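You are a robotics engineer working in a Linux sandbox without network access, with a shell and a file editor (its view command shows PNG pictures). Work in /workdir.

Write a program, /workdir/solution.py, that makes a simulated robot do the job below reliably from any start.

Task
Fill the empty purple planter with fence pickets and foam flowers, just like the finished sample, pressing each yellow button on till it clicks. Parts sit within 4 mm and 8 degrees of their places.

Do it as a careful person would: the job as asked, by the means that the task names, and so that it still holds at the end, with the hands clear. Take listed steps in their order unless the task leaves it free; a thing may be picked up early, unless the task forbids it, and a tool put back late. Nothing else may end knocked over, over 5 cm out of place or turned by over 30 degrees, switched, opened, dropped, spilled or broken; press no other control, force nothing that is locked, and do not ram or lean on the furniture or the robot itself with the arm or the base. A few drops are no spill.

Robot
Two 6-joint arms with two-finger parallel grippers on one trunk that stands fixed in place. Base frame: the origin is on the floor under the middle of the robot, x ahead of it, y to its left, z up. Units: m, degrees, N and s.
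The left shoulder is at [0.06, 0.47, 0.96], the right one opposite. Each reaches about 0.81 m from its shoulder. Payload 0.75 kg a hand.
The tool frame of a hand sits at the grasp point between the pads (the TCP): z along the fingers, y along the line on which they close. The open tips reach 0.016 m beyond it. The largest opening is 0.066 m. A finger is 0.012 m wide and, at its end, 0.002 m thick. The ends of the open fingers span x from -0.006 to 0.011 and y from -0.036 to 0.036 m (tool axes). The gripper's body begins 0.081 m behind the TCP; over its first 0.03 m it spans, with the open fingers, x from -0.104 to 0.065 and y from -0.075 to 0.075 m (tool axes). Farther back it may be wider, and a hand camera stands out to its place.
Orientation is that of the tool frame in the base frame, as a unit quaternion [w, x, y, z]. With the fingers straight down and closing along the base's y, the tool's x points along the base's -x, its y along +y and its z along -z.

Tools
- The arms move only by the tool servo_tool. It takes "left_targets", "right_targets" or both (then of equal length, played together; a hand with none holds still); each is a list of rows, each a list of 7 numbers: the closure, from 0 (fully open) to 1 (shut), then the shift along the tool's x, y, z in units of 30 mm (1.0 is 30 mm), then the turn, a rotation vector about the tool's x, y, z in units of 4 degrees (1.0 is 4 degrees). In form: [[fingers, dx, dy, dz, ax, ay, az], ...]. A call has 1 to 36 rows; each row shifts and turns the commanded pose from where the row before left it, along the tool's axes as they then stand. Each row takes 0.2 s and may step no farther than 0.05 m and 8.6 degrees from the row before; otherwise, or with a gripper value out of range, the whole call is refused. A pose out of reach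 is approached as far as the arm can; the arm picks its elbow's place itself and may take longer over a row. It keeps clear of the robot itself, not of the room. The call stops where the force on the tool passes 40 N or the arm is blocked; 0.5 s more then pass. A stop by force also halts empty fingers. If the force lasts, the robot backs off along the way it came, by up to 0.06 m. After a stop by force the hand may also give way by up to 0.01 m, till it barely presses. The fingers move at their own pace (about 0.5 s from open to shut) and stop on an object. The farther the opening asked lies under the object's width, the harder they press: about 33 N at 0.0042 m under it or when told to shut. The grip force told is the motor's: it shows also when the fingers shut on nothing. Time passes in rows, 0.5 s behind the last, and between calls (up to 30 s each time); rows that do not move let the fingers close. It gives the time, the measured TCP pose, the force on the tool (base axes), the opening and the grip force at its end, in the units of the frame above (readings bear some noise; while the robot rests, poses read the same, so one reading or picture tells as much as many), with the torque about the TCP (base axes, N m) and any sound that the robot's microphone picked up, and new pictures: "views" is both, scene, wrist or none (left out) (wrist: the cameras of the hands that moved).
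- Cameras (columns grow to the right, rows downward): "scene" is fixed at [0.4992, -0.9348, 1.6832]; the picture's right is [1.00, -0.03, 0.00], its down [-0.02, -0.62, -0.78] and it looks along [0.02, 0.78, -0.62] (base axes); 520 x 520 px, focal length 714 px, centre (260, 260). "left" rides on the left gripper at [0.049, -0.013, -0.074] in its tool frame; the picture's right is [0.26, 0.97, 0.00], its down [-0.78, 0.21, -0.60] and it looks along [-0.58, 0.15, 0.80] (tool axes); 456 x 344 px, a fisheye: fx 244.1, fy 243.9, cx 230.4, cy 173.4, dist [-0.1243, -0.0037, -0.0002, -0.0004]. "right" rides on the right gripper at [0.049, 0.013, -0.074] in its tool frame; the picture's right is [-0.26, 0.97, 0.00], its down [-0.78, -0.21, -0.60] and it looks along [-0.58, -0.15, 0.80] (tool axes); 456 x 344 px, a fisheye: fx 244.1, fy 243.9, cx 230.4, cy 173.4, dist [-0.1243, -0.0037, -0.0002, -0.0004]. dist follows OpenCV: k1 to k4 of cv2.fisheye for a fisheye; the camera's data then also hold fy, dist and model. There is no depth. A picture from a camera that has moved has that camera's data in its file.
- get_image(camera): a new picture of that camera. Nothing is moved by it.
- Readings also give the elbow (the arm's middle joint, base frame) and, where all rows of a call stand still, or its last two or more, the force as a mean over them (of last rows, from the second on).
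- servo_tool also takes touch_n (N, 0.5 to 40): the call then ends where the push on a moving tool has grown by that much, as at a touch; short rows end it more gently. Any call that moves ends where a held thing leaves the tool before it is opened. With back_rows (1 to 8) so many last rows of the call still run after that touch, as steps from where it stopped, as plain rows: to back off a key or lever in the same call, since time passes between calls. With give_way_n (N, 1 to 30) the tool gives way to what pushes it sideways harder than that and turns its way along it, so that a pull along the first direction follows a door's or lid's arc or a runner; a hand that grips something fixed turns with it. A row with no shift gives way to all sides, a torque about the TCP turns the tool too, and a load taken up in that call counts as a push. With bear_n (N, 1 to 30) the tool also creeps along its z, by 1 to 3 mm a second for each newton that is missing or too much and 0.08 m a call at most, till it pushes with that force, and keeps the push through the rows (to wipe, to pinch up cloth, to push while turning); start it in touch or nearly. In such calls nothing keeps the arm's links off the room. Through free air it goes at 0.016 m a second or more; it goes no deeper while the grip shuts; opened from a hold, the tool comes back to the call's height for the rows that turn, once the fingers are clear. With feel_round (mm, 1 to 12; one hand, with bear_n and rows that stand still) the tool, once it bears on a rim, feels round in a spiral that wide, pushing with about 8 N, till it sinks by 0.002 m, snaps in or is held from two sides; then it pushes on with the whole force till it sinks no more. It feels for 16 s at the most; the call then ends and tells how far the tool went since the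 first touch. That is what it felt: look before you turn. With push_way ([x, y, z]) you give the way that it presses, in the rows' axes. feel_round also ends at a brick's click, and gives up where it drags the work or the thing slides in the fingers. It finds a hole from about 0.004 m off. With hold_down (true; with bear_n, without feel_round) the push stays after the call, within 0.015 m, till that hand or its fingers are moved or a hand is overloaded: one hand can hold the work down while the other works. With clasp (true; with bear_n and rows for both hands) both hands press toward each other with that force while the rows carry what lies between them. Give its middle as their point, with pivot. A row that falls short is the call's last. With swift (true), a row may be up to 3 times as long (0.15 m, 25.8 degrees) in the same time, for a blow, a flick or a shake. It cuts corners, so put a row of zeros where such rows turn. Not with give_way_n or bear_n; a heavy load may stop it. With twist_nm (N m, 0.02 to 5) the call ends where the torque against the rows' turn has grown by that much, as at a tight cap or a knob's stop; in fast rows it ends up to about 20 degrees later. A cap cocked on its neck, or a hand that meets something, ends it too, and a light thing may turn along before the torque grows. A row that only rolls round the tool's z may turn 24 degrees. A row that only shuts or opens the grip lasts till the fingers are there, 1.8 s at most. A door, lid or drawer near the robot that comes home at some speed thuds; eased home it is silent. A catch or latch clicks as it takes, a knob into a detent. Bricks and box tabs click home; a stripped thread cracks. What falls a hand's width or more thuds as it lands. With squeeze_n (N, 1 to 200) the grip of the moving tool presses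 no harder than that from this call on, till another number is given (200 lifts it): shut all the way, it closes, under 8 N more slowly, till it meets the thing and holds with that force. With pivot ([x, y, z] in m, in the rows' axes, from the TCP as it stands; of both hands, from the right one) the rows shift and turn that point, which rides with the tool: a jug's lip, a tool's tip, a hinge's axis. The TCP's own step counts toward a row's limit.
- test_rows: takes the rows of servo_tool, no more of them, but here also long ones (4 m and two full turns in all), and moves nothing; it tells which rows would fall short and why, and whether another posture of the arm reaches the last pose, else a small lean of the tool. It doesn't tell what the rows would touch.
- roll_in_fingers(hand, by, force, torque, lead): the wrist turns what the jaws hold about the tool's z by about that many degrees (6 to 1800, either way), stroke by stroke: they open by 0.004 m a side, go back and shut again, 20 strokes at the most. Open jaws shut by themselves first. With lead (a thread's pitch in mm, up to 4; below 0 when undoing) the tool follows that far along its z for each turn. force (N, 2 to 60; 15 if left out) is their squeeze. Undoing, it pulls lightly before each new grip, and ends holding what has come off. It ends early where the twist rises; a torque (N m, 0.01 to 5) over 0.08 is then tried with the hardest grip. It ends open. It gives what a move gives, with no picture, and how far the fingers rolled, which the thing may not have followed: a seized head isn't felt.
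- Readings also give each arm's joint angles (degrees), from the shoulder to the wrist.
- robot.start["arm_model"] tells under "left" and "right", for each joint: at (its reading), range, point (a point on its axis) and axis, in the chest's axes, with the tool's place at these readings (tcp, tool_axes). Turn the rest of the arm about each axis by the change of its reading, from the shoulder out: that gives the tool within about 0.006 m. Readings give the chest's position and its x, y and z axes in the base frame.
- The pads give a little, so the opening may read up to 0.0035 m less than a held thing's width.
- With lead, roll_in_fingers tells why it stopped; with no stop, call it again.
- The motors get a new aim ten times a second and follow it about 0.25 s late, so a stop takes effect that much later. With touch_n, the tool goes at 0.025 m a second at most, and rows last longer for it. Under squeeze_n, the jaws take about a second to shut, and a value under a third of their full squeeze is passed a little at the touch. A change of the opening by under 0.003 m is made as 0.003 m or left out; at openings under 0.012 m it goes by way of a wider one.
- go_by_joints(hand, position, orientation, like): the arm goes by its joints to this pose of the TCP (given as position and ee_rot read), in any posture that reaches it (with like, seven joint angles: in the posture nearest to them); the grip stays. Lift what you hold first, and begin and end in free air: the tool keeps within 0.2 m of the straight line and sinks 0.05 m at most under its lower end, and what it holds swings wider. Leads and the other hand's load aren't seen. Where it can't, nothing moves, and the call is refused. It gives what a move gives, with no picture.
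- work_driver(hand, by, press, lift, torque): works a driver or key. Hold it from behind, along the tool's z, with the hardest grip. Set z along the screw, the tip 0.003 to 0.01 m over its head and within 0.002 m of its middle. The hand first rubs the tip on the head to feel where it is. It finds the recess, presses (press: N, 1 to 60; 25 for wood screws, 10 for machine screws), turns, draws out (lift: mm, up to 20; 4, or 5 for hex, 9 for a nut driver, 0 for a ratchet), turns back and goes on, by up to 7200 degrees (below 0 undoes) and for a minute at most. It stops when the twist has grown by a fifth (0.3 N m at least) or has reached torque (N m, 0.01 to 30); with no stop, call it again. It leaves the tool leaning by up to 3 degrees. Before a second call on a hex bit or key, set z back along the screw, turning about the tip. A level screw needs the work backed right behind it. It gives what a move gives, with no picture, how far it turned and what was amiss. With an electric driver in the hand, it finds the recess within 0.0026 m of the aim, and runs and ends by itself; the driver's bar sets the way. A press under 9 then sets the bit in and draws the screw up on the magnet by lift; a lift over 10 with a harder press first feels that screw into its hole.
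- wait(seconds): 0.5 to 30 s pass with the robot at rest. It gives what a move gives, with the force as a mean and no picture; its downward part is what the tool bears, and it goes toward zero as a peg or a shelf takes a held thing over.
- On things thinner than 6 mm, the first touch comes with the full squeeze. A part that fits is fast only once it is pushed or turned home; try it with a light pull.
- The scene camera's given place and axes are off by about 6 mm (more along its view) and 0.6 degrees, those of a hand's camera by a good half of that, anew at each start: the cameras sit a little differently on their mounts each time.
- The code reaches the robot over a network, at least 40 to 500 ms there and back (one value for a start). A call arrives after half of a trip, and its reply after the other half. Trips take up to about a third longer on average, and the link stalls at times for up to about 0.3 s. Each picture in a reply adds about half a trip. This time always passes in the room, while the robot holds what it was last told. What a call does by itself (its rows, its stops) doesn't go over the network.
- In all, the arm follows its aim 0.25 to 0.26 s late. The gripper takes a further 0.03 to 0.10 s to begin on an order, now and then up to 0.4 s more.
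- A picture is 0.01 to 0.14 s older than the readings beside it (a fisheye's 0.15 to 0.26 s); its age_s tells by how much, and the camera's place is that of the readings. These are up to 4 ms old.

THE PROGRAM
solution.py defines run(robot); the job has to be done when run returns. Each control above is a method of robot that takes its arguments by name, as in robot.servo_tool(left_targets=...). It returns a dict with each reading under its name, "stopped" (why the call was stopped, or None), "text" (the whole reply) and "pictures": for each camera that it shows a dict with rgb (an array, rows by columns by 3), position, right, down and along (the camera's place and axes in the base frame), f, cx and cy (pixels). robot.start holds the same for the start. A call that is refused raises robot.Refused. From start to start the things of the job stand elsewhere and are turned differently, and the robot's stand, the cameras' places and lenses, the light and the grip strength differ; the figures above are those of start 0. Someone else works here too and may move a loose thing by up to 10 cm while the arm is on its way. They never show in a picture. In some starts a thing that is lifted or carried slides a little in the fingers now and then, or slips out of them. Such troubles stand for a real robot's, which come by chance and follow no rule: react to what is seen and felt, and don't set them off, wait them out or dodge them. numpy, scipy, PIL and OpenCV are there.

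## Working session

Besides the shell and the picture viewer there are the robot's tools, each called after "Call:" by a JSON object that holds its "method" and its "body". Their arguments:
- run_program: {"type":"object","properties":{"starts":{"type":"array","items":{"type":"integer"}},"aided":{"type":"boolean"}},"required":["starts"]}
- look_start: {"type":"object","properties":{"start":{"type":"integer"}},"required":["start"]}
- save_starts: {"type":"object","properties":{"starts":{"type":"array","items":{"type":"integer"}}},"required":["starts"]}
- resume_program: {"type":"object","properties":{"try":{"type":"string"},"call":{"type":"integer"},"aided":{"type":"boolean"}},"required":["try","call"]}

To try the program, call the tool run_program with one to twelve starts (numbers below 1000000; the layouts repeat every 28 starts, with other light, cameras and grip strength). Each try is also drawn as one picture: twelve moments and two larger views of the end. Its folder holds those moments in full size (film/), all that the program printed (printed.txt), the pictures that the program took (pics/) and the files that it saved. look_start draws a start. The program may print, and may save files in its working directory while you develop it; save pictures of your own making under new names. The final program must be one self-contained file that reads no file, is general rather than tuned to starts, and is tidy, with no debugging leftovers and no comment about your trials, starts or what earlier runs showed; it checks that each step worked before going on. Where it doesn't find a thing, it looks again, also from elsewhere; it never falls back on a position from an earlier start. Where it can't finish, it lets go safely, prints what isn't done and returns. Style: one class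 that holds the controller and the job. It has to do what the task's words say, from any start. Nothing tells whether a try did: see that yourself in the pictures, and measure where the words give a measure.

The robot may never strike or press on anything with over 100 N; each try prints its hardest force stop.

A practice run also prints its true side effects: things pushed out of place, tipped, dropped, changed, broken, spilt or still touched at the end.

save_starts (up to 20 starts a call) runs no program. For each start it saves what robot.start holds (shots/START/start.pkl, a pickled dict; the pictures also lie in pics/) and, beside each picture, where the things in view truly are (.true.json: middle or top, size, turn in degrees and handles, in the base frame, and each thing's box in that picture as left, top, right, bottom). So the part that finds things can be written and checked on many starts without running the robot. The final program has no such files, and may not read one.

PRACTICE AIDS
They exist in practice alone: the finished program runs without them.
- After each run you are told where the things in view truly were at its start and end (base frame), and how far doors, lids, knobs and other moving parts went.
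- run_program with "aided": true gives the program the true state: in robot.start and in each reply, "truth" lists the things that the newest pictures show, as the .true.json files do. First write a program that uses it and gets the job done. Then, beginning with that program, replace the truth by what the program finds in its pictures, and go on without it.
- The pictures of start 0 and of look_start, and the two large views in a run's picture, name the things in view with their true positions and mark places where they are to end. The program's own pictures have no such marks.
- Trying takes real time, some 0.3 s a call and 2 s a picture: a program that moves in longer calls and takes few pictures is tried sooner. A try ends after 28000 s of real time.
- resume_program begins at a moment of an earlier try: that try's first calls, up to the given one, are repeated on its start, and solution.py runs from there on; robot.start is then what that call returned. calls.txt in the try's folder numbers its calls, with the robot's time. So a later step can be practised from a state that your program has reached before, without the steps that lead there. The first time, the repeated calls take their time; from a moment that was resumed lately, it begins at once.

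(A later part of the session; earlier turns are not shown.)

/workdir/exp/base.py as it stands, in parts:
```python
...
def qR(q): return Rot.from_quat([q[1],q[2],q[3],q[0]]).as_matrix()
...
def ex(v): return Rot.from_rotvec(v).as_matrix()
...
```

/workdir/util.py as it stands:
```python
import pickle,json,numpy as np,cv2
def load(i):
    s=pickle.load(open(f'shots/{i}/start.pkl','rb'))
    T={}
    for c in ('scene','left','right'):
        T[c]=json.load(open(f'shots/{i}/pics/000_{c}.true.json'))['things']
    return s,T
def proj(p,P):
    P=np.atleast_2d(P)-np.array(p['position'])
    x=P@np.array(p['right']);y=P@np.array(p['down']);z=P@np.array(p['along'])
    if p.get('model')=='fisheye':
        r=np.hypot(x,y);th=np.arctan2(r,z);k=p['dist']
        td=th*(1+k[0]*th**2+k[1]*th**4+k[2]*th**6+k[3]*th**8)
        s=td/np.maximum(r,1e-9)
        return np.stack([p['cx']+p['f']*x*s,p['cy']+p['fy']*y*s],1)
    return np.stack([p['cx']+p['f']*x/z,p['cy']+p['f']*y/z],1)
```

Call:
{"method": "run_program", "body": {"starts": [12], "aided": true}}

```text
start 12: the program ran to its end; ended at 63 s after 68 calls; force stops 0; side effects: none; picture: runs/004_start12/film.png
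truly, at the start (base frame, m): doll planter middle [0.437, 0.104, 0.778], turned -90.0 degrees; short fence picket middle [0.474, -0.144, 0.816], turned -82.0 degrees; tall fence picket middle [0.479, -0.189, 0.828], turned -82.0 degrees; tall fence picket middle [0.461, -0.055, 0.828], turned -82.0 degrees; short fence picket middle [0.468, -0.1, 0.816], turned -82.0 degrees; medium flower stem middle [0.433, -0.127, 0.81], turned -82.0 degrees; foam blossom middle [0.342, 0.163, 0.764], turned 1.0 degrees; tall flower stem middle [0.44, -0.182, 0.823], turned -82.0 degrees; foam blossom middle [0.361, 0.091, 0.764], turned -2.0 degrees; short flower stem middle [0.425, -0.073, 0.799], turned -82.0 degrees; foam blossom middle [0.265, 0.152, 0.764], turned 97.0 degrees; flower button middle [0.306, -0.015, 0.766], turned -144.0 degrees; flower button middle [0.309, 0.083, 0.766], turned -98.0 degrees; flower button middle [0.351, -0.113, 0.766], turned 90.0 degrees; stick holder middle [0.454, -0.124, 0.771], turned -82.0 degrees; sample planter middle [0.419, 0.396, 0.829], turned -73.0 degrees
truly, at the end (base frame, m): doll planter middle [0.437, 0.104, 0.778], turned -90.0 degrees; short fence picket middle [0.474, -0.144, 0.816], turned -82.0 degrees; tall fence picket middle [0.479, -0.189, 0.828], turned -82.0 degrees; tall fence picket middle [0.461, -0.055, 0.828], turned -82.0 degrees; short fence picket middle [0.468, -0.1, 0.816], turned -82.0 degrees; medium flower stem middle [0.433, -0.127, 0.81], turned -82.0 degrees; foam blossom middle [0.342, 0.163, 0.764], turned 1.0 degrees; tall flower stem middle [0.44, -0.182, 0.823], turned -82.0 degrees; foam blossom middle [0.361, 0.091, 0.764], turned -2.0 degrees; short flower stem middle [0.425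, -0.073, 0.799], turned -82.0 degrees; foam blossom middle [0.265, 0.152, 0.764], turned 97.0 degrees; flower button middle [0.306, -0.015, 0.766], turned -144.0 degrees; flower button middle [0.309, 0.083, 0.766], turned -98.0 degrees; flower button middle [0.351, -0.113, 0.766], turned 90.0 degrees; stick holder middle [0.454, -0.124, 0.771], turned -82.0 degrees; glue gun trigger middle [0.594, -0.063, 0.775], slid to -0.0 (shut 0.0, open 0.01)
truly, parts that move: punch catch drawer slides from 0 (shut) to 62 (open) mm: 0 at the start, 0 to 0 on the way, 0 at the end; punch lever turns from 0 (shut) to 20 (open) degrees: -0 at the start, -0 to -0 on the way, -0 at the end; glue gun trigger slides from 0 (shut) to 10 (open) mm: -0 at the start, -0 to -0 on the way, -0 at the end
0.8236]
step2 1 left t 38.8 err mm [ 0.2  0.  -3.4] deg [0.23 0.   0.11] F [3.9, -2.6, -0.6] open 0.0 
       [0.4372 0.104  0.8236]
step2 1 left t 39.7 err mm [ 0.1  0.  -4.4] deg [0.23 0.   0.11] F [2.2, -2.5, -2.1] open 0.0 
       [0.4371 0.104  0.8236]
step2 1 left t 40.5 err mm [-0.1  0.2 -5.4] deg [0.23 0.11 0.11] F [3.0, -1.9, -2.5] open 0.0 
       [0.4369 0.1042 0.8236]
step2 1 left t 41.4 err mm [-0.1  0.2 -6.4] deg [0.23 0.11 0.11] F [1.4, -0.7, -1.8] open 0.0 
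       [0.4369 0.1042 0.8236]
step2 1 left t 42.3 err mm [-0.6  0.7 -7.3] deg [0.46 0.23 0.11] F [2.8, -2.1, -2.9] open 0.0 
       [0.4364 0.1047 0.8237]
step2 1 left t 43.1 err mm [-1.   1.1 -8.2] deg [0.46 0.34 0.11] F [1.2, 0.2, -3.1] open 0.0 
       [0.436  0.1051 0.8238]
step2 -1 left t 44.0 err mm [-1.   1.1 -7. ] deg [0.46 0.34 0.11] F [-1.5, 1.6, -2.9] open 0.0 
       [0.436  0.1051 0.824 ]
step2 -1 left t 44.9 err mm [-0.9  1.  -5.9] deg [0.57 0.34 0.11] F [-0.8, 1.3, -2.1] open 0.0 
       [0.4361 0.105  0.8241]
step2 -1 left t 45.7 err mm [-0.9  1.  -4.8] deg [0.57 0.34 0.11] F [-1.2, 2.4, -1.3] open 0.0 
       [0.4361 0.105  0.8242]
step2 -1 left t 46.6 err mm [-0.3  0.5 -3.8] deg [0.34 0.23 0.11] F [7.3, -7.6, 1.7] open 0.0 
       [0.4367 0.1045 0.8242]
step2 -1 left t 47.5 err mm [-0.4  0.5 -2.9] deg [0.34 0.23 0.11] F [7.4, -7.3, 1.2] open 0.0 
       [0.4366 0.1045 0.8241]
step2 -1 left t 48.3 err mm [-0.4  0.5 -1.9] deg [0.34 0.23 0.11] F [3.9, -2.5, 0.4] open 0.0 
       [0.4366 0.1045 0.8241]
step2 -1 left t 49.2 err mm [-0.1  0.3 -1. ] deg [0.23 0.11 0.11] F [1.6, -1.7, 1.3] open 0.0 
       [0.4369 0.1043 0.824 ]
step2 -1 left t 50.1 err mm [-0.2  0.  -0. ] deg [0.23 0.   0.11] F [-0.4, 1.6, 1.6] open 0.0 
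       [0.4368 0.104  0.824 ]
step2 1 left t 50.9 err mm [-0.2  0.  -1.1] deg [0.23 0.   0.11] F [-0.6, 0.0, 1.6] open 0.0 
       [0.4368 0.104  0.8239]
step2 1 left t 51.8 err mm [-0.2  0.  -2.2] deg [0.23 0.   0.11] F [5.8, -5.0, 0.8] open 0.0 
       [0.4368 0.104  0.8238]
away left t 54.3 err mm [ -0.2  -2.5 -13.2] deg [1.16 1.31 0.3 ] F [-1.9, -0.4, -9.4] open 0.0661 
over right t 56.1 err mm [-0.3  2.2  1.2] deg [ 0.23 -0.34  0.11] F [7.7, 8.3, 6.6] open 0.0661 
over right t 58.0 err mm [  0.5  -3.5 -15.2] deg [-1.15  1.15  0.  ] F [18.6, 16.7, -0.1] open 0.0661 
over right t 60.3 err mm [ 0.9 -1.8 -9.4] deg [-1.19  0.57 -0.44] F [9.8, 15.6, -4.3] open 0.0661 
over right t 62.2 err mm [2.3 0.9 8.1] deg [ 0.94 -0.65 -0.48] F [2.0, 3.2, 5.1] open 0.0661
```

```bash
cd /workdir; ls runs/004_start12 runs/004_start12/pics; cut -c1-330 runs/004_start12/printed.txt | head -125 | grep -v '^      '; head -5 runs/004_start12/calls.txt | cut -c1-300
```

```text
runs/004_start12:
calls.txt
film
film.png
log.pkl
pics
printed.txt
solution.py

runs/004_start12/pics:
000_left.json
000_left.png
000_right.json
000_right.png
000_scene.json
000_scene.png
004_left.json
004_left.png
007_left.json
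007_left.png
009_left.json
009_left.png
011_left.json
011_left.png
071_right.json
071_right.png
073_right.json
073_right.png
076_right.json
076_right.png
078_right.json
078_right.png
079_scene.json
079_scene.png
/workdir/runs/004_start12 True
<class 'list'> {'name': 'doll planter', 'centre': [0.437, 0.104, 0.778], 'size': [0.18, 0.07, 0.036], 'yaw': -90.0, 'tilt': 0, 'foot_top_z': [0.76, 0.796]}
zero left t 0.8 err mm [0.  0.1 0. ] deg [ 0.   -0.    0.11] F [0.1, -0.8, 0.8] open 0.0661 
zero left t 1.7 err mm [0.  0.1 0. ] deg [ 0.   -0.    0.11] F [0.0, -0.1, 0.1] open 0.0661 
t: 1.7
left_position: [0.3418, 0.2423, 1.0605]
left_ee_rot: [-0.003, 0.0, 1.0, 0.004]
left_force: [0.0, -0.1, 0.1]
left_mean force: [0.01, -0.4, 0.17]
left_wrist_torque: [0.03, -0.03, 0.02]
left_opening: 0.0661
left_finger_force: 0.0
left_joint angles: [39.0, 0.9, 0.0, 88.8, 0.0, 90.9, 38.9]
left_elbow: [0.1101, 0.4302, 1.2591]
right_position: [0.3352, -0.114, 0.9826]
right_ee_rot: [-0.002, 0.0, 1.0, -0.004]
right_force: [4.9, 6.9, 4.1]
right_mean force: [5.22, 6.36, 3.99]
right_wrist_torque: [-0.18, 0.24, -0.01]
right_opening: 0.0661
right_finger_force: 0.0
right_joint angles: [52.4, 19.2, 0.0, 78.8, -0.1, 82.6, 52.3]
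right_elbow: [0.1539, -0.348, 1.2241]
left joints allow a turn about the tool's z of: [210.0, -130.0]
chest position: [0.0, 0.0002, 0.9599]
chest axes: [[1.0, 0.0, 0.0], [0.0, 1.0, 0.0], [0.0, 0.0, 1.0]]
over left t 4.2 err mm [2.2 2.4 1.5] deg [-0.13 -0.09  0.55] F [-18.1, 17.7, -6.0] open 0.0661 
dict_keys(['stopped', 'text', 'taken', 'truth', 'pictures'])
taken
low left t 6.1 err mm [ 1.9 -0.1  7.4] deg [-0.46 -0.57  0.11] F [3.1, -1.7, 4.8] open 0.0661 
low left t 7.8 err mm [ 2.6 -0.8  8.3] deg [-0.46 -0.57  0.11] F [4.0, -3.8, 5.2] open 0.0661 
shut left t 10.1 err mm [ 2.3 -0.5  7.6] deg [-0.46 -0.57  0.11] F [3.8, -1.7, 4.7] open 0.0 
step0 1 left t 11.1 err mm [ 0.8 -0.1  4.8] deg [-0.23 -0.34  0.11] F [-7.4, 8.2, 1.9] open 0.0 
step0 1 left t 12.0 err mm [-0.3 -0.1  3.8] deg [-0.23 -0.34  0.11] F [-9.4, 9.0, 3.7] open 0.0 
step0 1 left t 12.9 err mm [-1.1 -0.2  2.5] deg [-0.11 -0.34  0.11] F [-15.8, 15.7, 0.7] open 0.0 
step0 1 left t 13.7 err mm [-1.6 -0.6  2.2] deg [-0.23 -0.34  0.11] F [-15.6, 15.7, 0.6] open 0.0 
step0 1 left t 14.6 err mm [-2.  -0.9  2.3] deg [-0.23 -0.34  0.11] F [-16.6, 14.3, 0.1] open 0.0 
step0 1 left t 15.5 err mm [-1.7 -1.3  1.9] deg [-0.23 -0.34  0.11] F [-16.2, 14.3, 0.2] open 0.0 
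step0 -1 left t 16.3 err mm [-0.3 -1.2  1.9] deg [-0.23 -0.34  0.11] F [-5.2, 3.7, 2.2] open 0.0 
step0 -1 left t 17.2 err mm [ 0.7 -1.1  1.7] deg [-0.23 -0.34  0.11] F [-0.4, 0.9, 2.0] open 0.0 
step0 -1 left t 18.1 err mm [ 1.5 -0.9  1.4] deg [-0.11 -0.34  0.11] F [7.7, -7.1, 3.8] open 0.0 
step0 -1 left t 18.9 err mm [ 1.8 -0.6  0.5] deg [ 0.   -0.23  0.11] F [8.7, -7.5, 3.2] open 0.0 
step0 -1 left t 19.8 err mm [ 1.8 -0.1 -0.7] deg [ 0.11 -0.11  0.11] F [8.6, -7.8, 2.1] open 0.0 
step0 -1 left t 20.7 err mm [ 1.4  0.7 -2.7] deg [0.23 0.11 0.11] F [10.5, -8.6, 1.2] open 0.0 
step0 -1 left t 21.5 err mm [ 1.   0.2 -3.9] deg [0.34 0.11 0.11] F [11.2, -9.7, 0.3] open 0.0 
step0 -1 left t 22.4 err mm [ 1.8  0.1 -4. ] deg [0.34 0.11 0.11] F [7.4, -7.6, 0.4] open 0.0 
step0 1 left t 23.3 err mm [ 0.6  0.1 -4.1] deg [0.34 0.23 0.11] F [1.2, -0.1, 0.9] open 0.0 
step0 1 left t 24.1 err mm [-0.4  0.1 -4. ] deg [0.34 0.11 0.11] F [-0.1, 0.0, -0.5] open 0.0 
step1 1 left t 25.0 err mm [-0.3 -0.9 -4. ] deg [0.34 0.11 0.11] F [0.3, -1.0, -0.2] open 0.0 
step1 1 left t 25.9 err mm [-0.4 -1.8 -4.1] deg [0.34 0.11 0.11] F [7.8, -8.0, 1.9] open 0.0 
step1 1 left t 26.7 err mm [-1.3 -1.7 -5.4] deg [0.34 0.34 0.11] F [10.9, -11.5, -0.2] open 0.0 
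step1 1 left t 27.6 err mm [-1.7 -1.2 -6.5] deg [0.46 0.46 0.11] F [12.6, -12.1, -0.5] open 0.0 
step1 1 left t 28.4 err mm [-2.1 -0.2 -8.4] deg [0.69 0.57 0.11] F [13.0, -13.4, -1.6] open 0.0 
step1 1 left t 29.3 err mm [-2.5 -0.1 -9.8] deg [0.8  0.69 0.11] F [13.2, -14.2, -2.1] open 0.0 
step1 -1 left t 30.2 err mm [-2.4  1.1 -9.7] deg [0.8  0.69 0.11] F [4.6, -4.7, -3.2] open 0.0 
step1 -1 left t 31.1 err mm [-2.3  2.1 -9.6] deg [0.8  0.69 0.11] F [-3.0, 3.6, -2.1] open 0.0 
step1 -1 left t 31.9 err mm [-2.3  3.  -9.3] deg [0.8  0.69 0.11] F [-4.8, 4.5, -4.8] open 0.0 
step1 -1 left t 32.8 err mm [-1.8  3.3 -8.3] deg [0.69 0.57 0.11] F [-8.9, 8.3, -3.9] open 0.0 
step1 -1 left t 33.6 err mm [-0.9  2.9 -6.5] deg [0.57 0.46 0.11] F [-10.0, 11.6, -3.4] open 0.0 
step1 -1 left t 34.5 err mm [-0.5  3.2 -5.7] deg [0.46 0.34 0.11] F [-10.2, 11.8, -2.1] open 0.0 
step1 -1 left t 35.4 err mm [-0.4  2.  -3.7] deg [0.34 0.23 0.11] F [-11.4, 11.8, -1.8] open 0.0 
step1 -1 left t 36.2 err mm [ 0.1  2.3 -2.6] deg [0.23 0.11 0.11] F [-12.4, 12.9, -0.9] open 0.0 
step1 1 left t 37.1 err mm [ 0.2  1.1 -2.4] deg [0.23 0.   0.11] F [-4.1, 3.6, 0.4] open 0.0 
step1 1 left t 38.0 err mm [ 0.2  0.  -2.4] deg [0.23 0.   0.11] F [-2.6, 4.2, 0.2] open 0.0 
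step2 1 left t 38.8 err mm [ 0.2  0.  -3.4] deg [0.23 0.   0.11] F [3.9, -2.6, -0.6] open 0.0 
step2 1 left t 39.7 err mm [ 0.1  0.  -4.4] deg [0.23 0.   0.11] F [2.2, -2.5, -2.1] open 0.0 
step2 1 left t 40.5 err mm [-0.1  0.2 -5.4] deg [0.23 0.11 0.11] F [3.0, -1.9, -2.5] open 0.0 
step2 1 left t 41.4 err mm [-0.1  0.2 -6.4] deg [0.23 0.11 0.11] F [1.4, -0.7, -1.8] open 0.0 
step2 1 left t 42.3 err mm [-0.6  0.7 -7.3] deg [0.46 0.23 0.11] F [2.8, -2.1, -2.9] open 0.0 
step2 1 left t 43.1 err mm [-1.   1.1 -8.2] deg [0.46 0.34 0.11] F [1.2, 0.2, -3.1] open 0.0 
step2 -1 left t 44.0 err mm [-1.   1.1 -7. ] deg [0.46 0.34 0.11] F [-1.5, 1.6, -2.9] open 0.0 
step2 -1 left t 44.9 err mm [-0.9  1.  -5.9] deg [0.57 0.34 0.11] F [-0.8, 1.3, -2.1] open 0.0 
step2 -1 left t 45.7 err mm [-0.9  1.  -4.8] deg [0.57 0.34 0.11] F [-1.2, 2.4, -1.3] open 0.0 
step2 -1 left t 46.6 err mm [-0.3  0.5 -3.8] deg [0.34 0.23 0.11] F [7.3, -7.6, 1.7] open 0.0 
step2 -1 left t 47.5 err mm [-0.4  0.5 -2.9] deg [0.34 0.23 0.11] F [7.4, -7.3, 1.2] open 0.0 
step2 -1 left t 48.3 err mm [-0.4  0.5 -1.9] deg [0.34 0.23 0.11] F [3.9, -2.5, 0.4] open 0.0 
step2 -1 left t 49.2 err mm [-0.1  0.3 -1. ] deg [0.23 0.11 0.11] F [1.6, -1.7, 1.3] open 0.0 
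step2 -1 left t 50.1 err mm [-0.2  0.  -0. ] deg [0.23 0.   0.11] F [-0.4, 1.6, 1.6] open 0.0 
step2 1 left t 50.9 err mm [-0.2  0.  -1.1] deg [0.23 0.   0.11] F [-0.6, 0.0, 1.6] open 0.0 
1 0.8 s servo_tool
2 1.7 s servo_tool
3 4.2 s servo_tool
4 4.3 s get_image
5 6.1 s servo_tool
```

```bash
cd /workdir; cat >> util.py <<'EOF'
def montage(ims,cols,out,scale=1,labels=None):
    ims=[cv2.resize(np.ascontiguousarray(i),None,fx=scale,fy=scale,interpolation=cv2.INTER_CUBIC) if scale!=1 else np.ascontiguousarray(i).copy() for i in ims]
    H=max(i.shape[0] for i in ims);W=max(i.shape[1] for i in ims)
    ims=[cv2.copyMakeBorder(i,0,H-i.shape[0],0,W-i.shape[1],cv2.BORDER_CONSTANT) for i in ims]
    if labels:
        for i,l in zip(ims,labels): cv2.putText(i,str(l),(3,14),0,0.5,(0,255,255),1)
    while len(ims)%cols: ims.append(ims[0]*0)
    cv2.imwrite(out,np.vstack([np.hstack(ims[i:i+cols]) for i in range(0,len(ims),cols)]))
EOF
python3 -c "
from util import *
import glob
fs=sorted(glob.glob('runs/004_start12/pics/*t.png'))[2:]
montage([cv2.imread(f) for f in fs[:4]],2,'v/a.png',2)
montage([cv2.imread(f) for f in fs[4:8]],2,'v/b.png',2)
"
```

```text
(no output)
```

View /workdir/v/a.png

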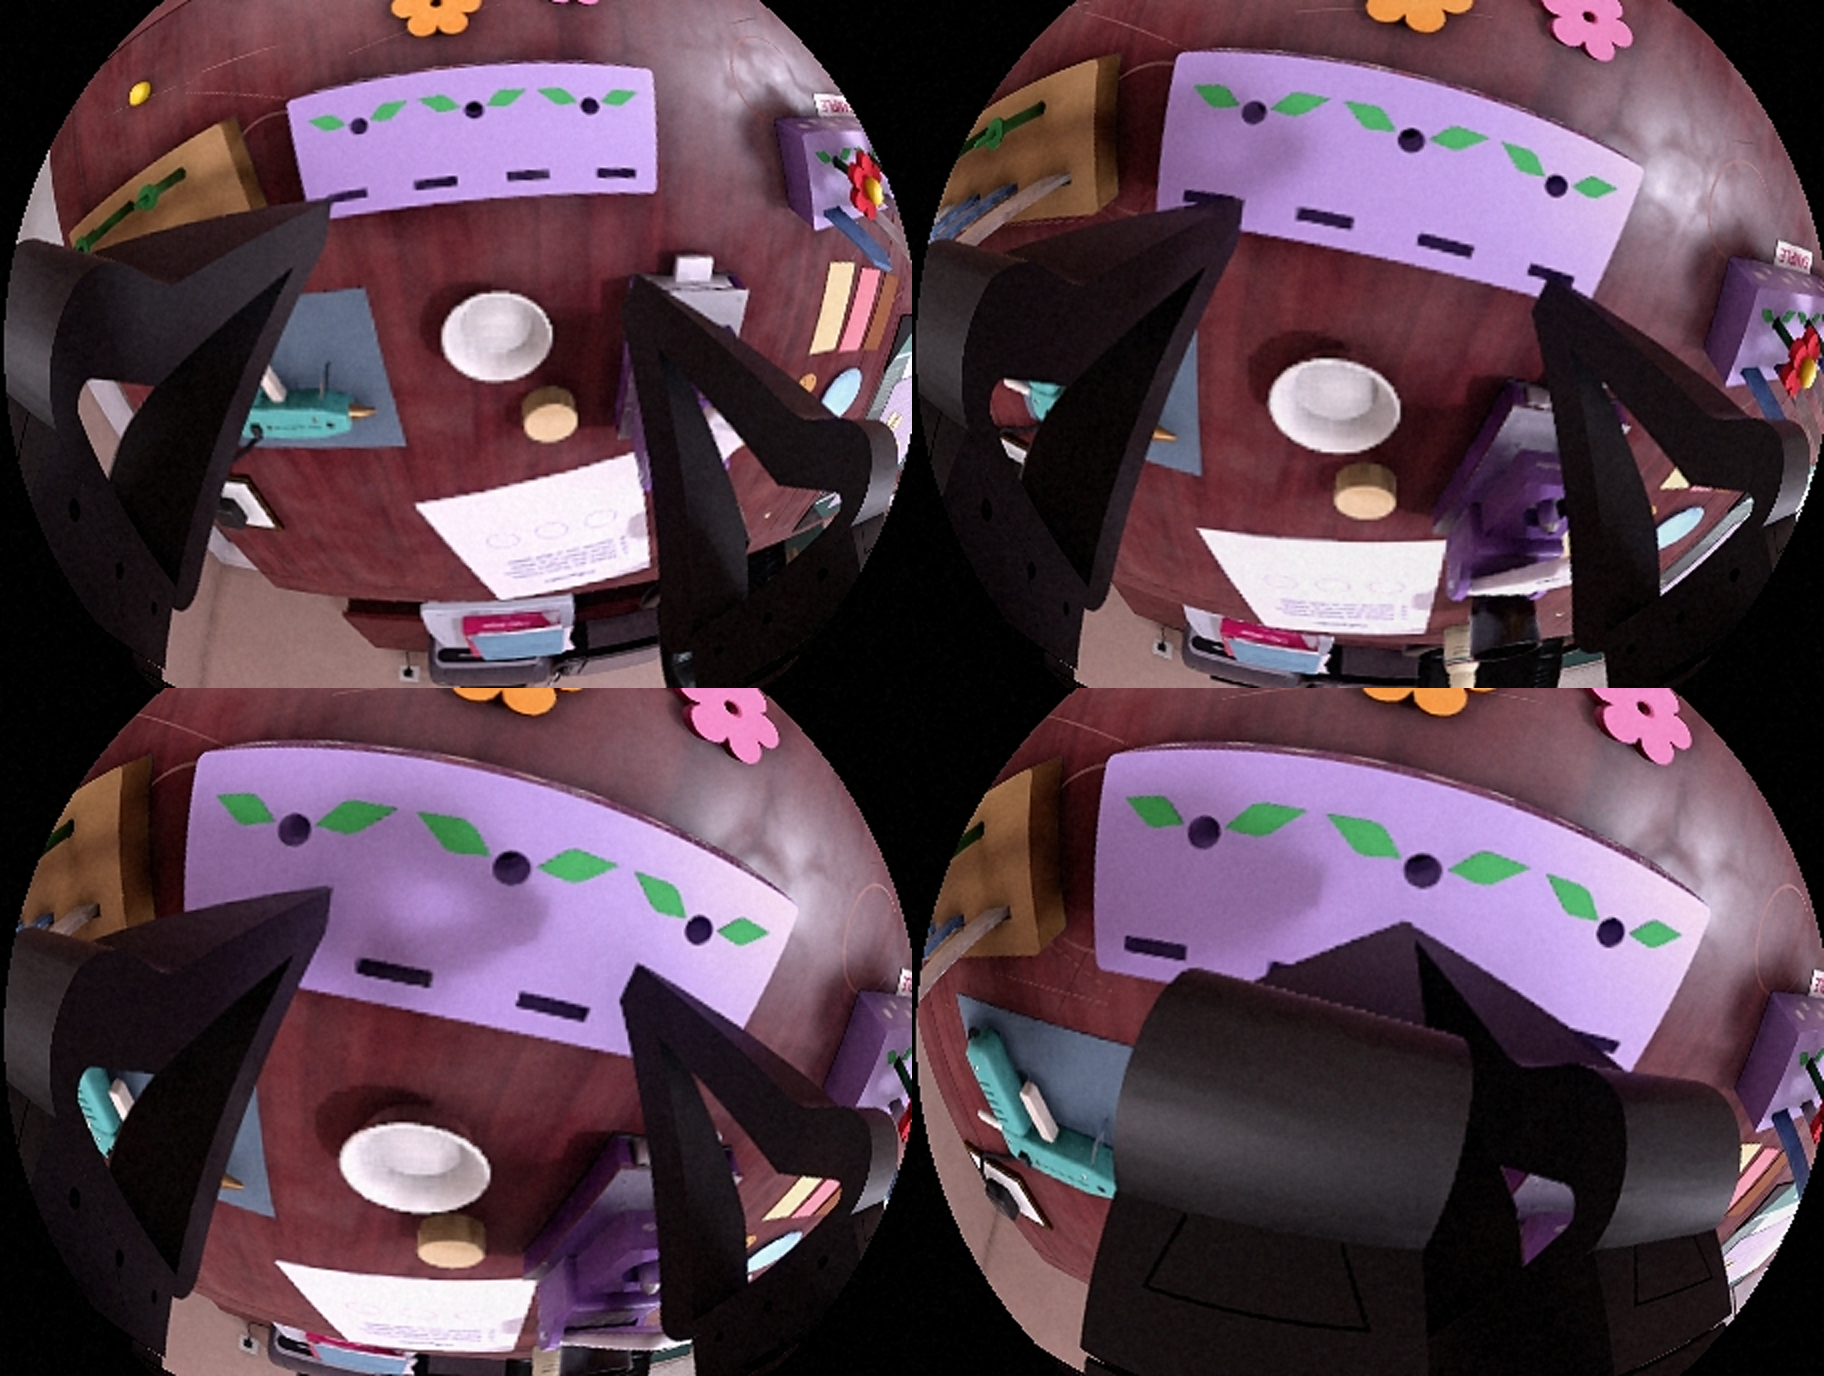

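View /workdir/v/b.png

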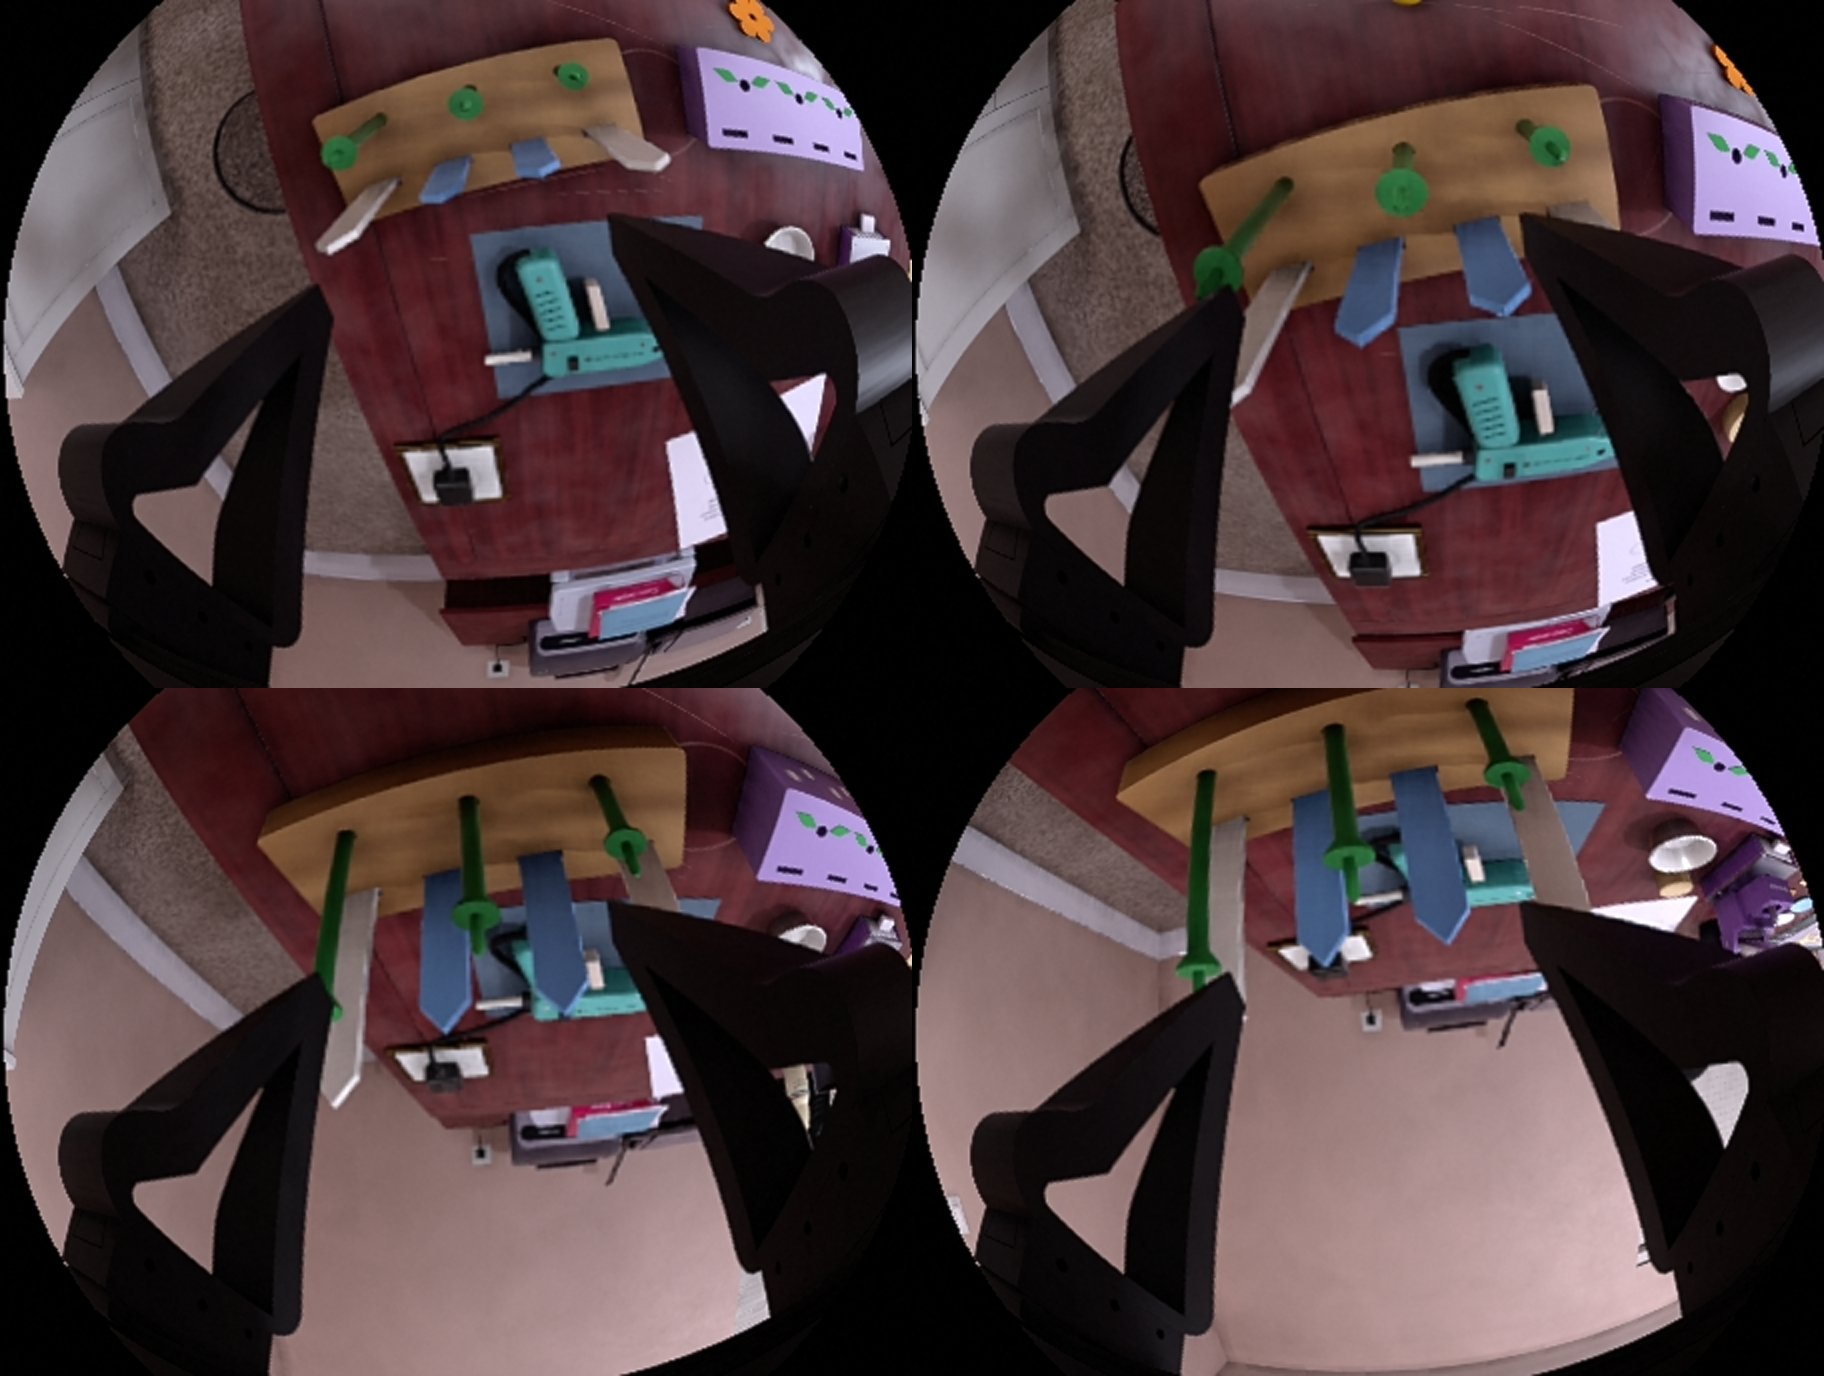

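```bash
cd /workdir; cat > exp/kin.py <<'EOF'
L1=np.hypot(0.3,0.06); A1=np.arctan2(0.06,0.3); L2=0.3; L3=0.1997
SH={'left':np.array([0.06,0.47,0.96]),'right':np.array([0.06,-0.47,0.96])}
def Rz(a): c,s=np.cos(a),np.sin(a); return np.array([[c,-s,0],[s,c,0],[0,0,1.]])
def Ry(a): c,s=np.cos(a),np.sin(a); return np.array([[c,0,s],[0,1.,0],[-s,0,c]])
def fk(h,q):
    R1=Rz(q[0]); e=SH[h]+R1@Ry(q[1]+A1)@[0,0,L1]; Rf=R1@Ry(q[1]+q[2]); w=e+Rf@[0,0,L2]
    R=Rf@Rz(q[3])@Ry(q[4])@Rz(q[5]); return w+R[:,2]*L3,R
def ik(h,p,R,flip=False):
    w=p-R[:,2]*L3-SH[h]; q0=np.arctan2(w[1],w[0]); r=np.hypot(w[0],w[1]); d=np.hypot(r,w[2])
    c=np.clip((d*d-L1*L1-L2*L2)/(2*L1*L2),-1,1); b=np.arccos(c)
    a=np.arctan2(r,w[2])-np.arctan2(L2*np.sin(b),L1+L2*c)
    q1=a-A1;q2=b+A1
    M=(Rz(q0)@Ry(q1+q2)).T@R
    s=-1 if flip else 1
    return np.array([q0,q1,q2,np.arctan2(s*M[1,2],s*M[0,2]),s*np.arccos(np.clip(M[2,2],-1,1)),np.arctan2(s*M[2,1],-s*M[2,0])])
def readq(o,h):
    q=np.radians(np.delete(o[h+'_joint angles'],2))
    return q*([-1,1,1,-1,1,-1] if h=='left' else 1)
EOF
cat > an1.py <<'EOF'
exec(open('exp/base.py').read());exec(open('exp/kin.py').read())
import sys
log=pickle.load(open(sys.argv[1]+'/log.pkl','rb'))
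np.set_printoptions(precision=2)
for o in log[:45]+log[-10:]:
    if o['stopped']=='taken' or 'taken' in o: continue
    h='left' if o['t']<55 else 'right'
    p=np.array(o[h+'_position']);R=qR(o[h+'_ee_rot'])
    q=ik(h,p,R);qc=ik(h,*o['cmd'][h]);qr=readq(o,h)
    print('%-9s'%o['tag'],np.degrees(qr),'ik-read',np.degrees(q-qr),'cmd-ik',np.degrees(qc-q))
EOF
python3 an1.py runs/004_start12
```

```text
start     [-39.    0.9  88.8  -0.   90.9 -38.9] ik-read [-0.03 -0.08  0.17  0.14 -0.14 -0.01] cmd-ik [0. 0. 0. 0. 0. 0.]
zero      [-39.    0.9  88.8  -0.   90.9 -38.9] ik-read [-0.02 -0.09  0.19  0.14 -0.14 -0.11] cmd-ik [-0.01  0.01 -0.01  0.    0.    0.1 ]
zero      [-39.    0.9  88.8  -0.   90.9 -38.9] ik-read [-0.02 -0.09  0.19  0.14 -0.14 -0.11] cmd-ik [-0.01  0.01 -0.01  0.    0.    0.1 ]
over      [-43.8  36.2  57.5  -0.   86.1 -24.2] ik-read [ 0.01 -0.04  0.09 -0.03 -0.01 -0.13] cmd-ik [-0.37  0.19 -0.05  0.03  0.02  0.18]
low       [-44.   38.6  65.7   0.1  75.  -44.1] ik-read [-0.04 -0.11  0.16 -0.03 -0.08 -0.07] cmd-ik [-0.11  0.68  0.23 -0.07 -0.18  0.02]
low       [-44.   42.1  69.    0.1  68.1 -44.1] ik-read [-0.04 -0.01  0.1  -0.03 -0.02 -0.09] cmd-ik [-0.11  0.7   0.38 -0.07 -0.35  0.03]
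shut      [-44.1  42.2  69.2   0.1  68.  -44.1] ik-read [ 0.06 -0.15  0.11 -0.02 -0.09 -0.09] cmd-ik [-0.11  0.73  0.18 -0.08 -0.18  0.03]
step0 1   [-44.1  42.5  69.2   0.1  68.  -44.1] ik-read [ 0.05 -0.12  0.06 -0.02 -0.05 -0.1 ] cmd-ik [-0.02  0.55 -0.06 -0.08 -0.09  0.12]
step0 1   [-44.1  42.6  69.2   0.1  68.  -44.1] ik-read [ 0.04 -0.15  0.14 -0.02 -0.2  -0.1 ] cmd-ik [ 0.06  0.63 -0.42 -0.08  0.19  0.2 ]
step0 1   [-44.1  42.8  68.9   0.1  68.  -44.1] ik-read [ 0.02 -0.14  0.32  0.07 -0.2  -0.16] cmd-ik [ 0.16  0.57 -0.57 -0.17  0.33  0.34]
step0 1   [-44.1  43.   68.7   0.1  68.  -44.1] ik-read [ 0.05 -0.25  0.4  -0.02 -0.26 -0.09] cmd-ik [ 0.2   0.63 -0.73 -0.08  0.51  0.34]
step0 1   [-44.   43.   68.6   0.1  68.  -44.1] ik-read [-0.02 -0.12  0.24 -0.02 -0.13 -0.07] cmd-ik [ 0.25  0.65 -0.76 -0.08  0.52  0.39]
step0 1   [-44.   43.3  68.2   0.1  68.2 -44. ] ik-read [ 0.04 -0.14  0.19 -0.02 -0.16 -0.1 ] cmd-ik [ 0.26  0.52 -0.59 -0.08  0.48  0.4 ]
step0 -1  [-43.9  43.3  68.1   0.1  68.3 -44. ] ik-read [-0.02 -0.09  0.2  -0.02 -0.21 -0.06] cmd-ik [ 0.14  0.32 -0.22 -0.08  0.31  0.29]
step0 -1  [-43.9  43.3  68.1   0.1  68.2 -44. ] ik-read [-0.01 -0.09  0.24 -0.02 -0.15 -0.05] cmd-ik [ 0.06  0.17  0.02 -0.08  0.21  0.21]
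step0 -1  [-43.9  43.3  68.2   0.1  68.2 -44. ] ik-read [-0.04 -0.07  0.16  0.07 -0.11 -0.12] cmd-ik [ 0.02 -0.    0.29 -0.17  0.04  0.19]
step0 -1  [-43.9  43.4  68.4   0.1  68.2 -44. ] ik-read [-0.07 -0.12  0.06  0.07 -0.1  -0.15] cmd-ik [-0.03 -0.19  0.47 -0.17 -0.11  0.15]
step0 -1  [-44.   43.4  68.6   0.1  68.  -44.1] ik-read [-0.01 -0.13  0.11  0.07  0.01 -0.09] cmd-ik [-0.07 -0.34  0.49 -0.17 -0.15  0.11]
step0 -1  [-44.   43.3  69.    0.1  67.8 -44.1] ik-read [-0.02 -0.01  0.08 -0.01  0.06 -0.07] cmd-ik [-0.13 -0.5   0.4  -0.09 -0.14  0.02]
step0 -1  [-44.2  43.3  69.3   0.1  67.7 -44.2] ik-read [ 0.    0.02 -0.01  0.08  0.02 -0.18] cmd-ik [-0.03 -0.68  0.47 -0.18 -0.12  0.15]
step0 -1  [-44.2  43.3  69.3   0.1  67.7 -44.3] ik-read [-0.02  0.01  0.02  0.08 -0.01 -0.11] cmd-ik [-0.08 -0.81  0.71 -0.18 -0.22  0.1 ]
step0 1   [-44.2  43.3  69.3   0.1  67.7 -44.3] ik-read [-0.01  0.05 -0.03 -0.01  0.09 -0.06] cmd-ik [-0.02 -0.71  0.49 -0.09 -0.19  0.13]
step0 1   [-44.2  43.3  69.3   0.1  67.7 -44.3] ik-read [-0.04 -0.02  0.08  0.08 -0.04 -0.12] cmd-ik [ 0.09 -0.49  0.11 -0.18  0.06  0.27]
step1 1   [-44.2  43.3  69.3   0.1  67.7 -44.3] ik-read [-0.03 -0.    0.05  0.08 -0.02 -0.11] cmd-ik [ 0.16 -0.65  0.4  -0.18 -0.08  0.34]
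step1 1   [-44.2  43.3  69.3   0.1  67.7 -44.3] ik-read [-0.03 -0.02  0.11  0.08 -0.06 -0.11] cmd-ik [ 0.23 -0.77  0.61 -0.18 -0.16  0.42]
step1 1   [-44.2  43.3  69.7   0.1  67.5 -44.2] ik-read [ 0.05 -0.08  0.09 -0.09 -0.02 -0.07] cmd-ik [ 0.24 -0.85  0.49 -0.01 -0.13  0.35]
step1 1   [-44.1  43.3  69.9   0.1  67.5 -44.2] ik-read [ 0.03 -0.14  0.23 -0.09 -0.14  0.02] cmd-ik [ 0.23 -0.93  0.42 -0.01 -0.13  0.35]
step1 1   [-44.   43.3  70.4   0.1  67.4 -44. ] ik-read [ 0.03 -0.14  0.13  0.   -0.2  -0.13] cmd-ik [ 0.21 -1.07  0.28 -0.1  -0.1   0.37]
step1 1   [-43.9  43.3  70.7   0.1  67.1 -44. ] ik-read [-0.02 -0.12  0.07  0.01 -0.01 -0.07] cmd-ik [ 0.24 -1.24  0.3  -0.11 -0.11  0.39]
step1 -1  [-43.9  43.2  70.7   0.1  67.1 -44. ] ik-read [ 0.01 -0.04  0.1   0.01 -0.01 -0.05] cmd-ik [ 0.13 -1.07  0.01 -0.11  0.01  0.29]
step1 -1  [-43.9  43.2  70.7   0.1  67.1 -44. ] ik-read [ 0.02 -0.03  0.06  0.01  0.02 -0.04] cmd-ik [ 0.05 -0.94 -0.22 -0.11  0.11  0.21]
step1 -1  [-43.9  43.2  70.7   0.1  67.2 -44. ] ik-read [ 0.01 -0.05  0.03  0.01 -0.03 -0.05] cmd-ik [-0.02 -0.79 -0.44 -0.11  0.18  0.13]
step1 -1  [-43.9  43.2  70.5   0.1  67.3 -44. ] ik-read [-0.01 -0.08  0.08  0.01 -0.11 -0.06] cmd-ik [-0.09 -0.62 -0.56 -0.11  0.28  0.07]
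step1 -1  [-43.9  43.2  70.1   0.1  67.4 -44. ] ik-read [-0.05 -0.02 -0.    0.    0.05 -0.1 ] cmd-ik [-0.12 -0.53 -0.35 -0.1   0.15  0.03]
step1 -1  [-44.   43.2  69.9   0.1  67.5 -44.1] ik-read [ 0.03 -0.05  0.08 -0.   -0.07 -0.03] cmd-ik [-0.18 -0.36 -0.5  -0.1   0.29 -0.03]
step1 -1  [-44.1  43.2  69.5   0.1  67.7 -44.2] ik-read [-0.04 -0.01 -0.01 -0.01  0.02 -0.09] cmd-ik [-0.09 -0.26 -0.28 -0.09  0.13  0.06]
step1 -1  [-44.2  43.2  69.2   0.1  67.8 -44.2] ik-read [ 0.05 -0.05  0.13 -0.01 -0.04 -0.1 ] cmd-ik [-0.16 -0.08 -0.39 -0.09  0.23 -0.01]
step1 1   [-44.2  43.2  69.2   0.1  67.8 -44.2] ik-read [ 0.01 -0.08  0.15  0.08 -0.11 -0.17] cmd-ik [-0.04 -0.19 -0.14 -0.18  0.17  0.14]
step1 1   [-44.2  43.2  69.2   0.1  67.8 -44.2] ik-read [ 0.   -0.07  0.13  0.08 -0.1  -0.18] cmd-ik [ 0.05 -0.34  0.16 -0.18  0.03  0.23]
step2 1   [-44.2  43.2  69.2   0.1  67.8 -44.2] ik-read [ 0.   -0.07  0.13  0.08 -0.1  -0.18] cmd-ik [ 0.05 -0.43  0.11 -0.18  0.16  0.23]
step2 1   [-44.2  43.2  69.2   0.1  67.8 -44.2] ik-read [-0.01 -0.08  0.15  0.08 -0.11 -0.19] cmd-ik [ 0.05 -0.5   0.03 -0.18  0.3   0.24]
away      [-39.4  13.8  77.1   0.1  90.9 -19.7] ik-read [-0.04 -0.15  0.2  -0.04 -0.1  -0.04] cmd-ik [ 0.31 -1.54 -0.35 -0.06  0.15  0.61]
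over      [41.5 36.  51.   0.  92.6 41.4] ik-read [ 0.01 -0.09  0.21 -0.06 -0.13 -0.01] cmd-ik [-0.22  0.04  0.16  0.06  0.21 -0.11]
over      [42.5 34.9 67.7  0.  79.1 42.4] ik-read [-0.03 -0.11  0.17 -0.07 -0.14  0.09] cmd-ik [ 0.3  -1.5  -0.37  0.07  0.25  0.29]
over      [ 56.9  20.1 101.  -34.3  48.4  77.8] ik-read [ 0.05 -0.11  0.11 -0.2   0.03  0.2 ] cmd-ik [ 0.11 -1.38  0.34  0.12 -0.42 -0.21]
over      [ 62.   20.3 109.2 -62.8  45.  107.5] ik-read [ 0.04 -0.05  0.1  -0.05 -0.02  0.16] cmd-ik [ 0.11  0.77  0.31  0.08 -0.3  -0.31]
```

```bash
cd /workdir
cat > exp/cam.py <<'EOF'
class Cam:
    def __init__(s,p):
        s.rgb=p['rgb']; s.f=np.array([p['f'],p.get('fy',p['f'])]); s.c=np.array([p['cx'],p['cy']])
        s.k=np.array(p['dist']) if p.get('model')=='fisheye' else None
        U,_,V=np.linalg.svd(np.array([p['right'],p['down'],p['along']],float).T)
        s.R=U@V; s.t=np.array(p['position'],float)
    def pix(s,Q):
        Q=np.atleast_2d(Q)
        if s.k is None: return s.c+s.f*Q[:,:2]/Q[:,2:]
        r=np.hypot(Q[:,0],Q[:,1]); a=np.arctan2(r,Q[:,2]); b=a*a
        d=a*(1+b*(s.k[0]+b*(s.k[1]+b*(s.k[2]+b*s.k[3]))))
        return s.c+s.f*Q[:,:2]*(d/np.maximum(r,1e-12))[:,None]
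    def proj(s,P): return s.pix((np.atleast_2d(P)-s.t)@s.R)
    def rays(s,px):
        u=(np.atleast_2d(px)-s.c)/s.f
        if s.k is None: d=np.c_[u,np.ones(len(u))]; d/=np.linalg.norm(d,axis=1)[:,None]
        else:
            r=np.linalg.norm(u,axis=1); A=np.linspace(0,1.55,600); b=A*A
            a=np.interp(r,A*(1+b*(s.k[0]+b*(s.k[1]+b*(s.k[2]+b*s.k[3])))),A)
            d=np.c_[u*(np.sin(a)/np.maximum(r,1e-12))[:,None],np.cos(a)]
        return d@s.R.T
    def plane(s,px,z):
        d=s.rays(px); return s.t+d*((z-s.t[2])/d[:,2])[:,None]
def samp(img,px):
    px=np.asarray(px,np.float32); sh=px.shape[:-1]
    from scipy.ndimage import map_coordinates
    if img.ndim==2: return map_coordinates(img,[px[...,1],px[...,0]],order=1,mode='nearest')
    return np.stack([samp(img[...,k],px) for k in range(img.shape[2])],-1)
EOF
cat > an2.py <<'EOF'
exec(open('exp/base.py').read());exec(open('exp/cam.py').read())
from scipy.optimize import least_squares
log=pickle.load(open('runs/004_start12/log.pkl','rb'))
C=[Cam(o['pictures']['left']) for o in log if o['tag'] in('p1','p2','p3','p4')]
# planter frame: x along -y base
Rp=ex([0,0,-np.pi/2]);tp=np.array([0.437,0.104,0.796])
def blobs(c):
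    im=c.rgb.astype(np.float32)
    g=np.clip((im[...,1]-0.5*(im[...,0]+im[...,2])+35)/120,0,1)
    return g
# hand-picked: holes (image left->right), slots
H=[[(358,126),(474,109),(590,106)],[(1254-912,112),(1411-912,139),(1556-912,186)],[(295,829-688),(511,867-688),(699,930-688)],[(1204-912,831-688),(1422-912,871-688),(1611-912,932-688)]]
S=[{1:(436,183),2:(529,176),3:(616,173)},{1:(1325-912,218),2:(1445-912,245)},{1:(394,972-688),2:(552,1007-688)},{0:(1155-912,948-688)}]
K=[{(1,-1):(288,101),(-1,-1):(654,68),(-1,1):(657,192)},{(1,-1):(1177-912,52),(-1,-1):(1643-912,164),(-1,1):(1590-912,303)},{(1,-1):(200,749-688),(-1,-1):(799,906-688)},{(1,-1):(1110-912,754-688),(-1,-1):(1712-912,908-688),(1,1):(1096-912,970-688)}]
R0=[c.R.copy() for c in C];t0=[c.t.copy() for c in C]
def res(x):
    r=[]
    for i,c in enumerate(C):
        c.R=ex(x[6*i:6*i+3])@R0[i];c.t=t0[i]+x[6*i+3:6*i+6]
        hx,hy,s1,s2,sy=x[24:]
        P=[];U=[]
        for k,u in enumerate(H[i]): P.append([(1-k)*hx,hy,0]);U.append(u)
        for k,u in S[i].items(): P.append([[s2,s1,-s1,-s2][k],sy,0]);U.append(u)
        for k,u in K[i].items(): P.append([k[0]*.09,k[1]*.035,0]);U.append(u)
        r.append((c.proj(np.array(P)@Rp.T+tp)-(np.array(U)-0.5)/2).ravel())
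    return np.concatenate(r)
x=least_squares(res,np.r_[np.zeros(24),.055,-.015,.0225,.0675,.025]).x
print(res(x).round(1));print(x[24:]);print(np.c_[np.degrees(x[:24].reshape(4,6)[:,:3]),x[:24].reshape(4,6)[:,3:]*1000])
X,Y=np.meshgrid(np.arange(-.095,.095,.0001),np.arange(.04,-.04,-.0001))
P=np.stack([X,Y,X*0],-1).reshape(-1,3)@Rp.T+tp
out=[]
for c in (C[1],C[2]):
    u=c.proj(P).reshape(*X.shape,2).astype(np.float32)
    out.append(cv2.remap(c.rgb[...,::-1],u[...,0],u[...,1],cv2.INTER_CUBIC))
im=np.vstack(out)
cv2.imwrite('v/a.png',im)
pickle.dump([(c.R,c.t) for c in C],open('v/poses.pkl','wb'))
EOF
python3 an2.py
```

```text
[ 0.5 -0.  -0.1  0.4  0.1 -0.1  0.1 -0.1 -0.3 -0.4  0.2  0.2 -0.4 -0.1 -0.3  0.   0.1  0.2 -0.3  0.3  0.2  0.   0.1 -1.6  0.5  0.2  0.7 -0.5  0.   0.3  0.7 -0.3 -1.9  1.5 -0.4 -0.4  0.4  0.2 -0.4
  0.  -0.1  0.   0.1 -0.1  0.2  0.3  0.2 -0.1 -0.2  0.5  0.1 -0.2 -0.1  0.4  0.   0.8  0.1 -0.5  0.  -0.5  0.1 -0.8]
[ 0.0553 -0.0116  0.0225  0.0672  0.0247]
[[-2.5652 -1.5976 -2.1903 -2.2482  2.6885 -0.087 ]
 [-0.512  -0.2872 -2.3836  3.6009 -3.7546  1.6622]
 [-0.8266 -0.5181 -1.4541  2.6799 -3.3194  1.0592]
 [-1.1196  0.701  -1.6971  4.8615 -2.5684  1.5609]]
```

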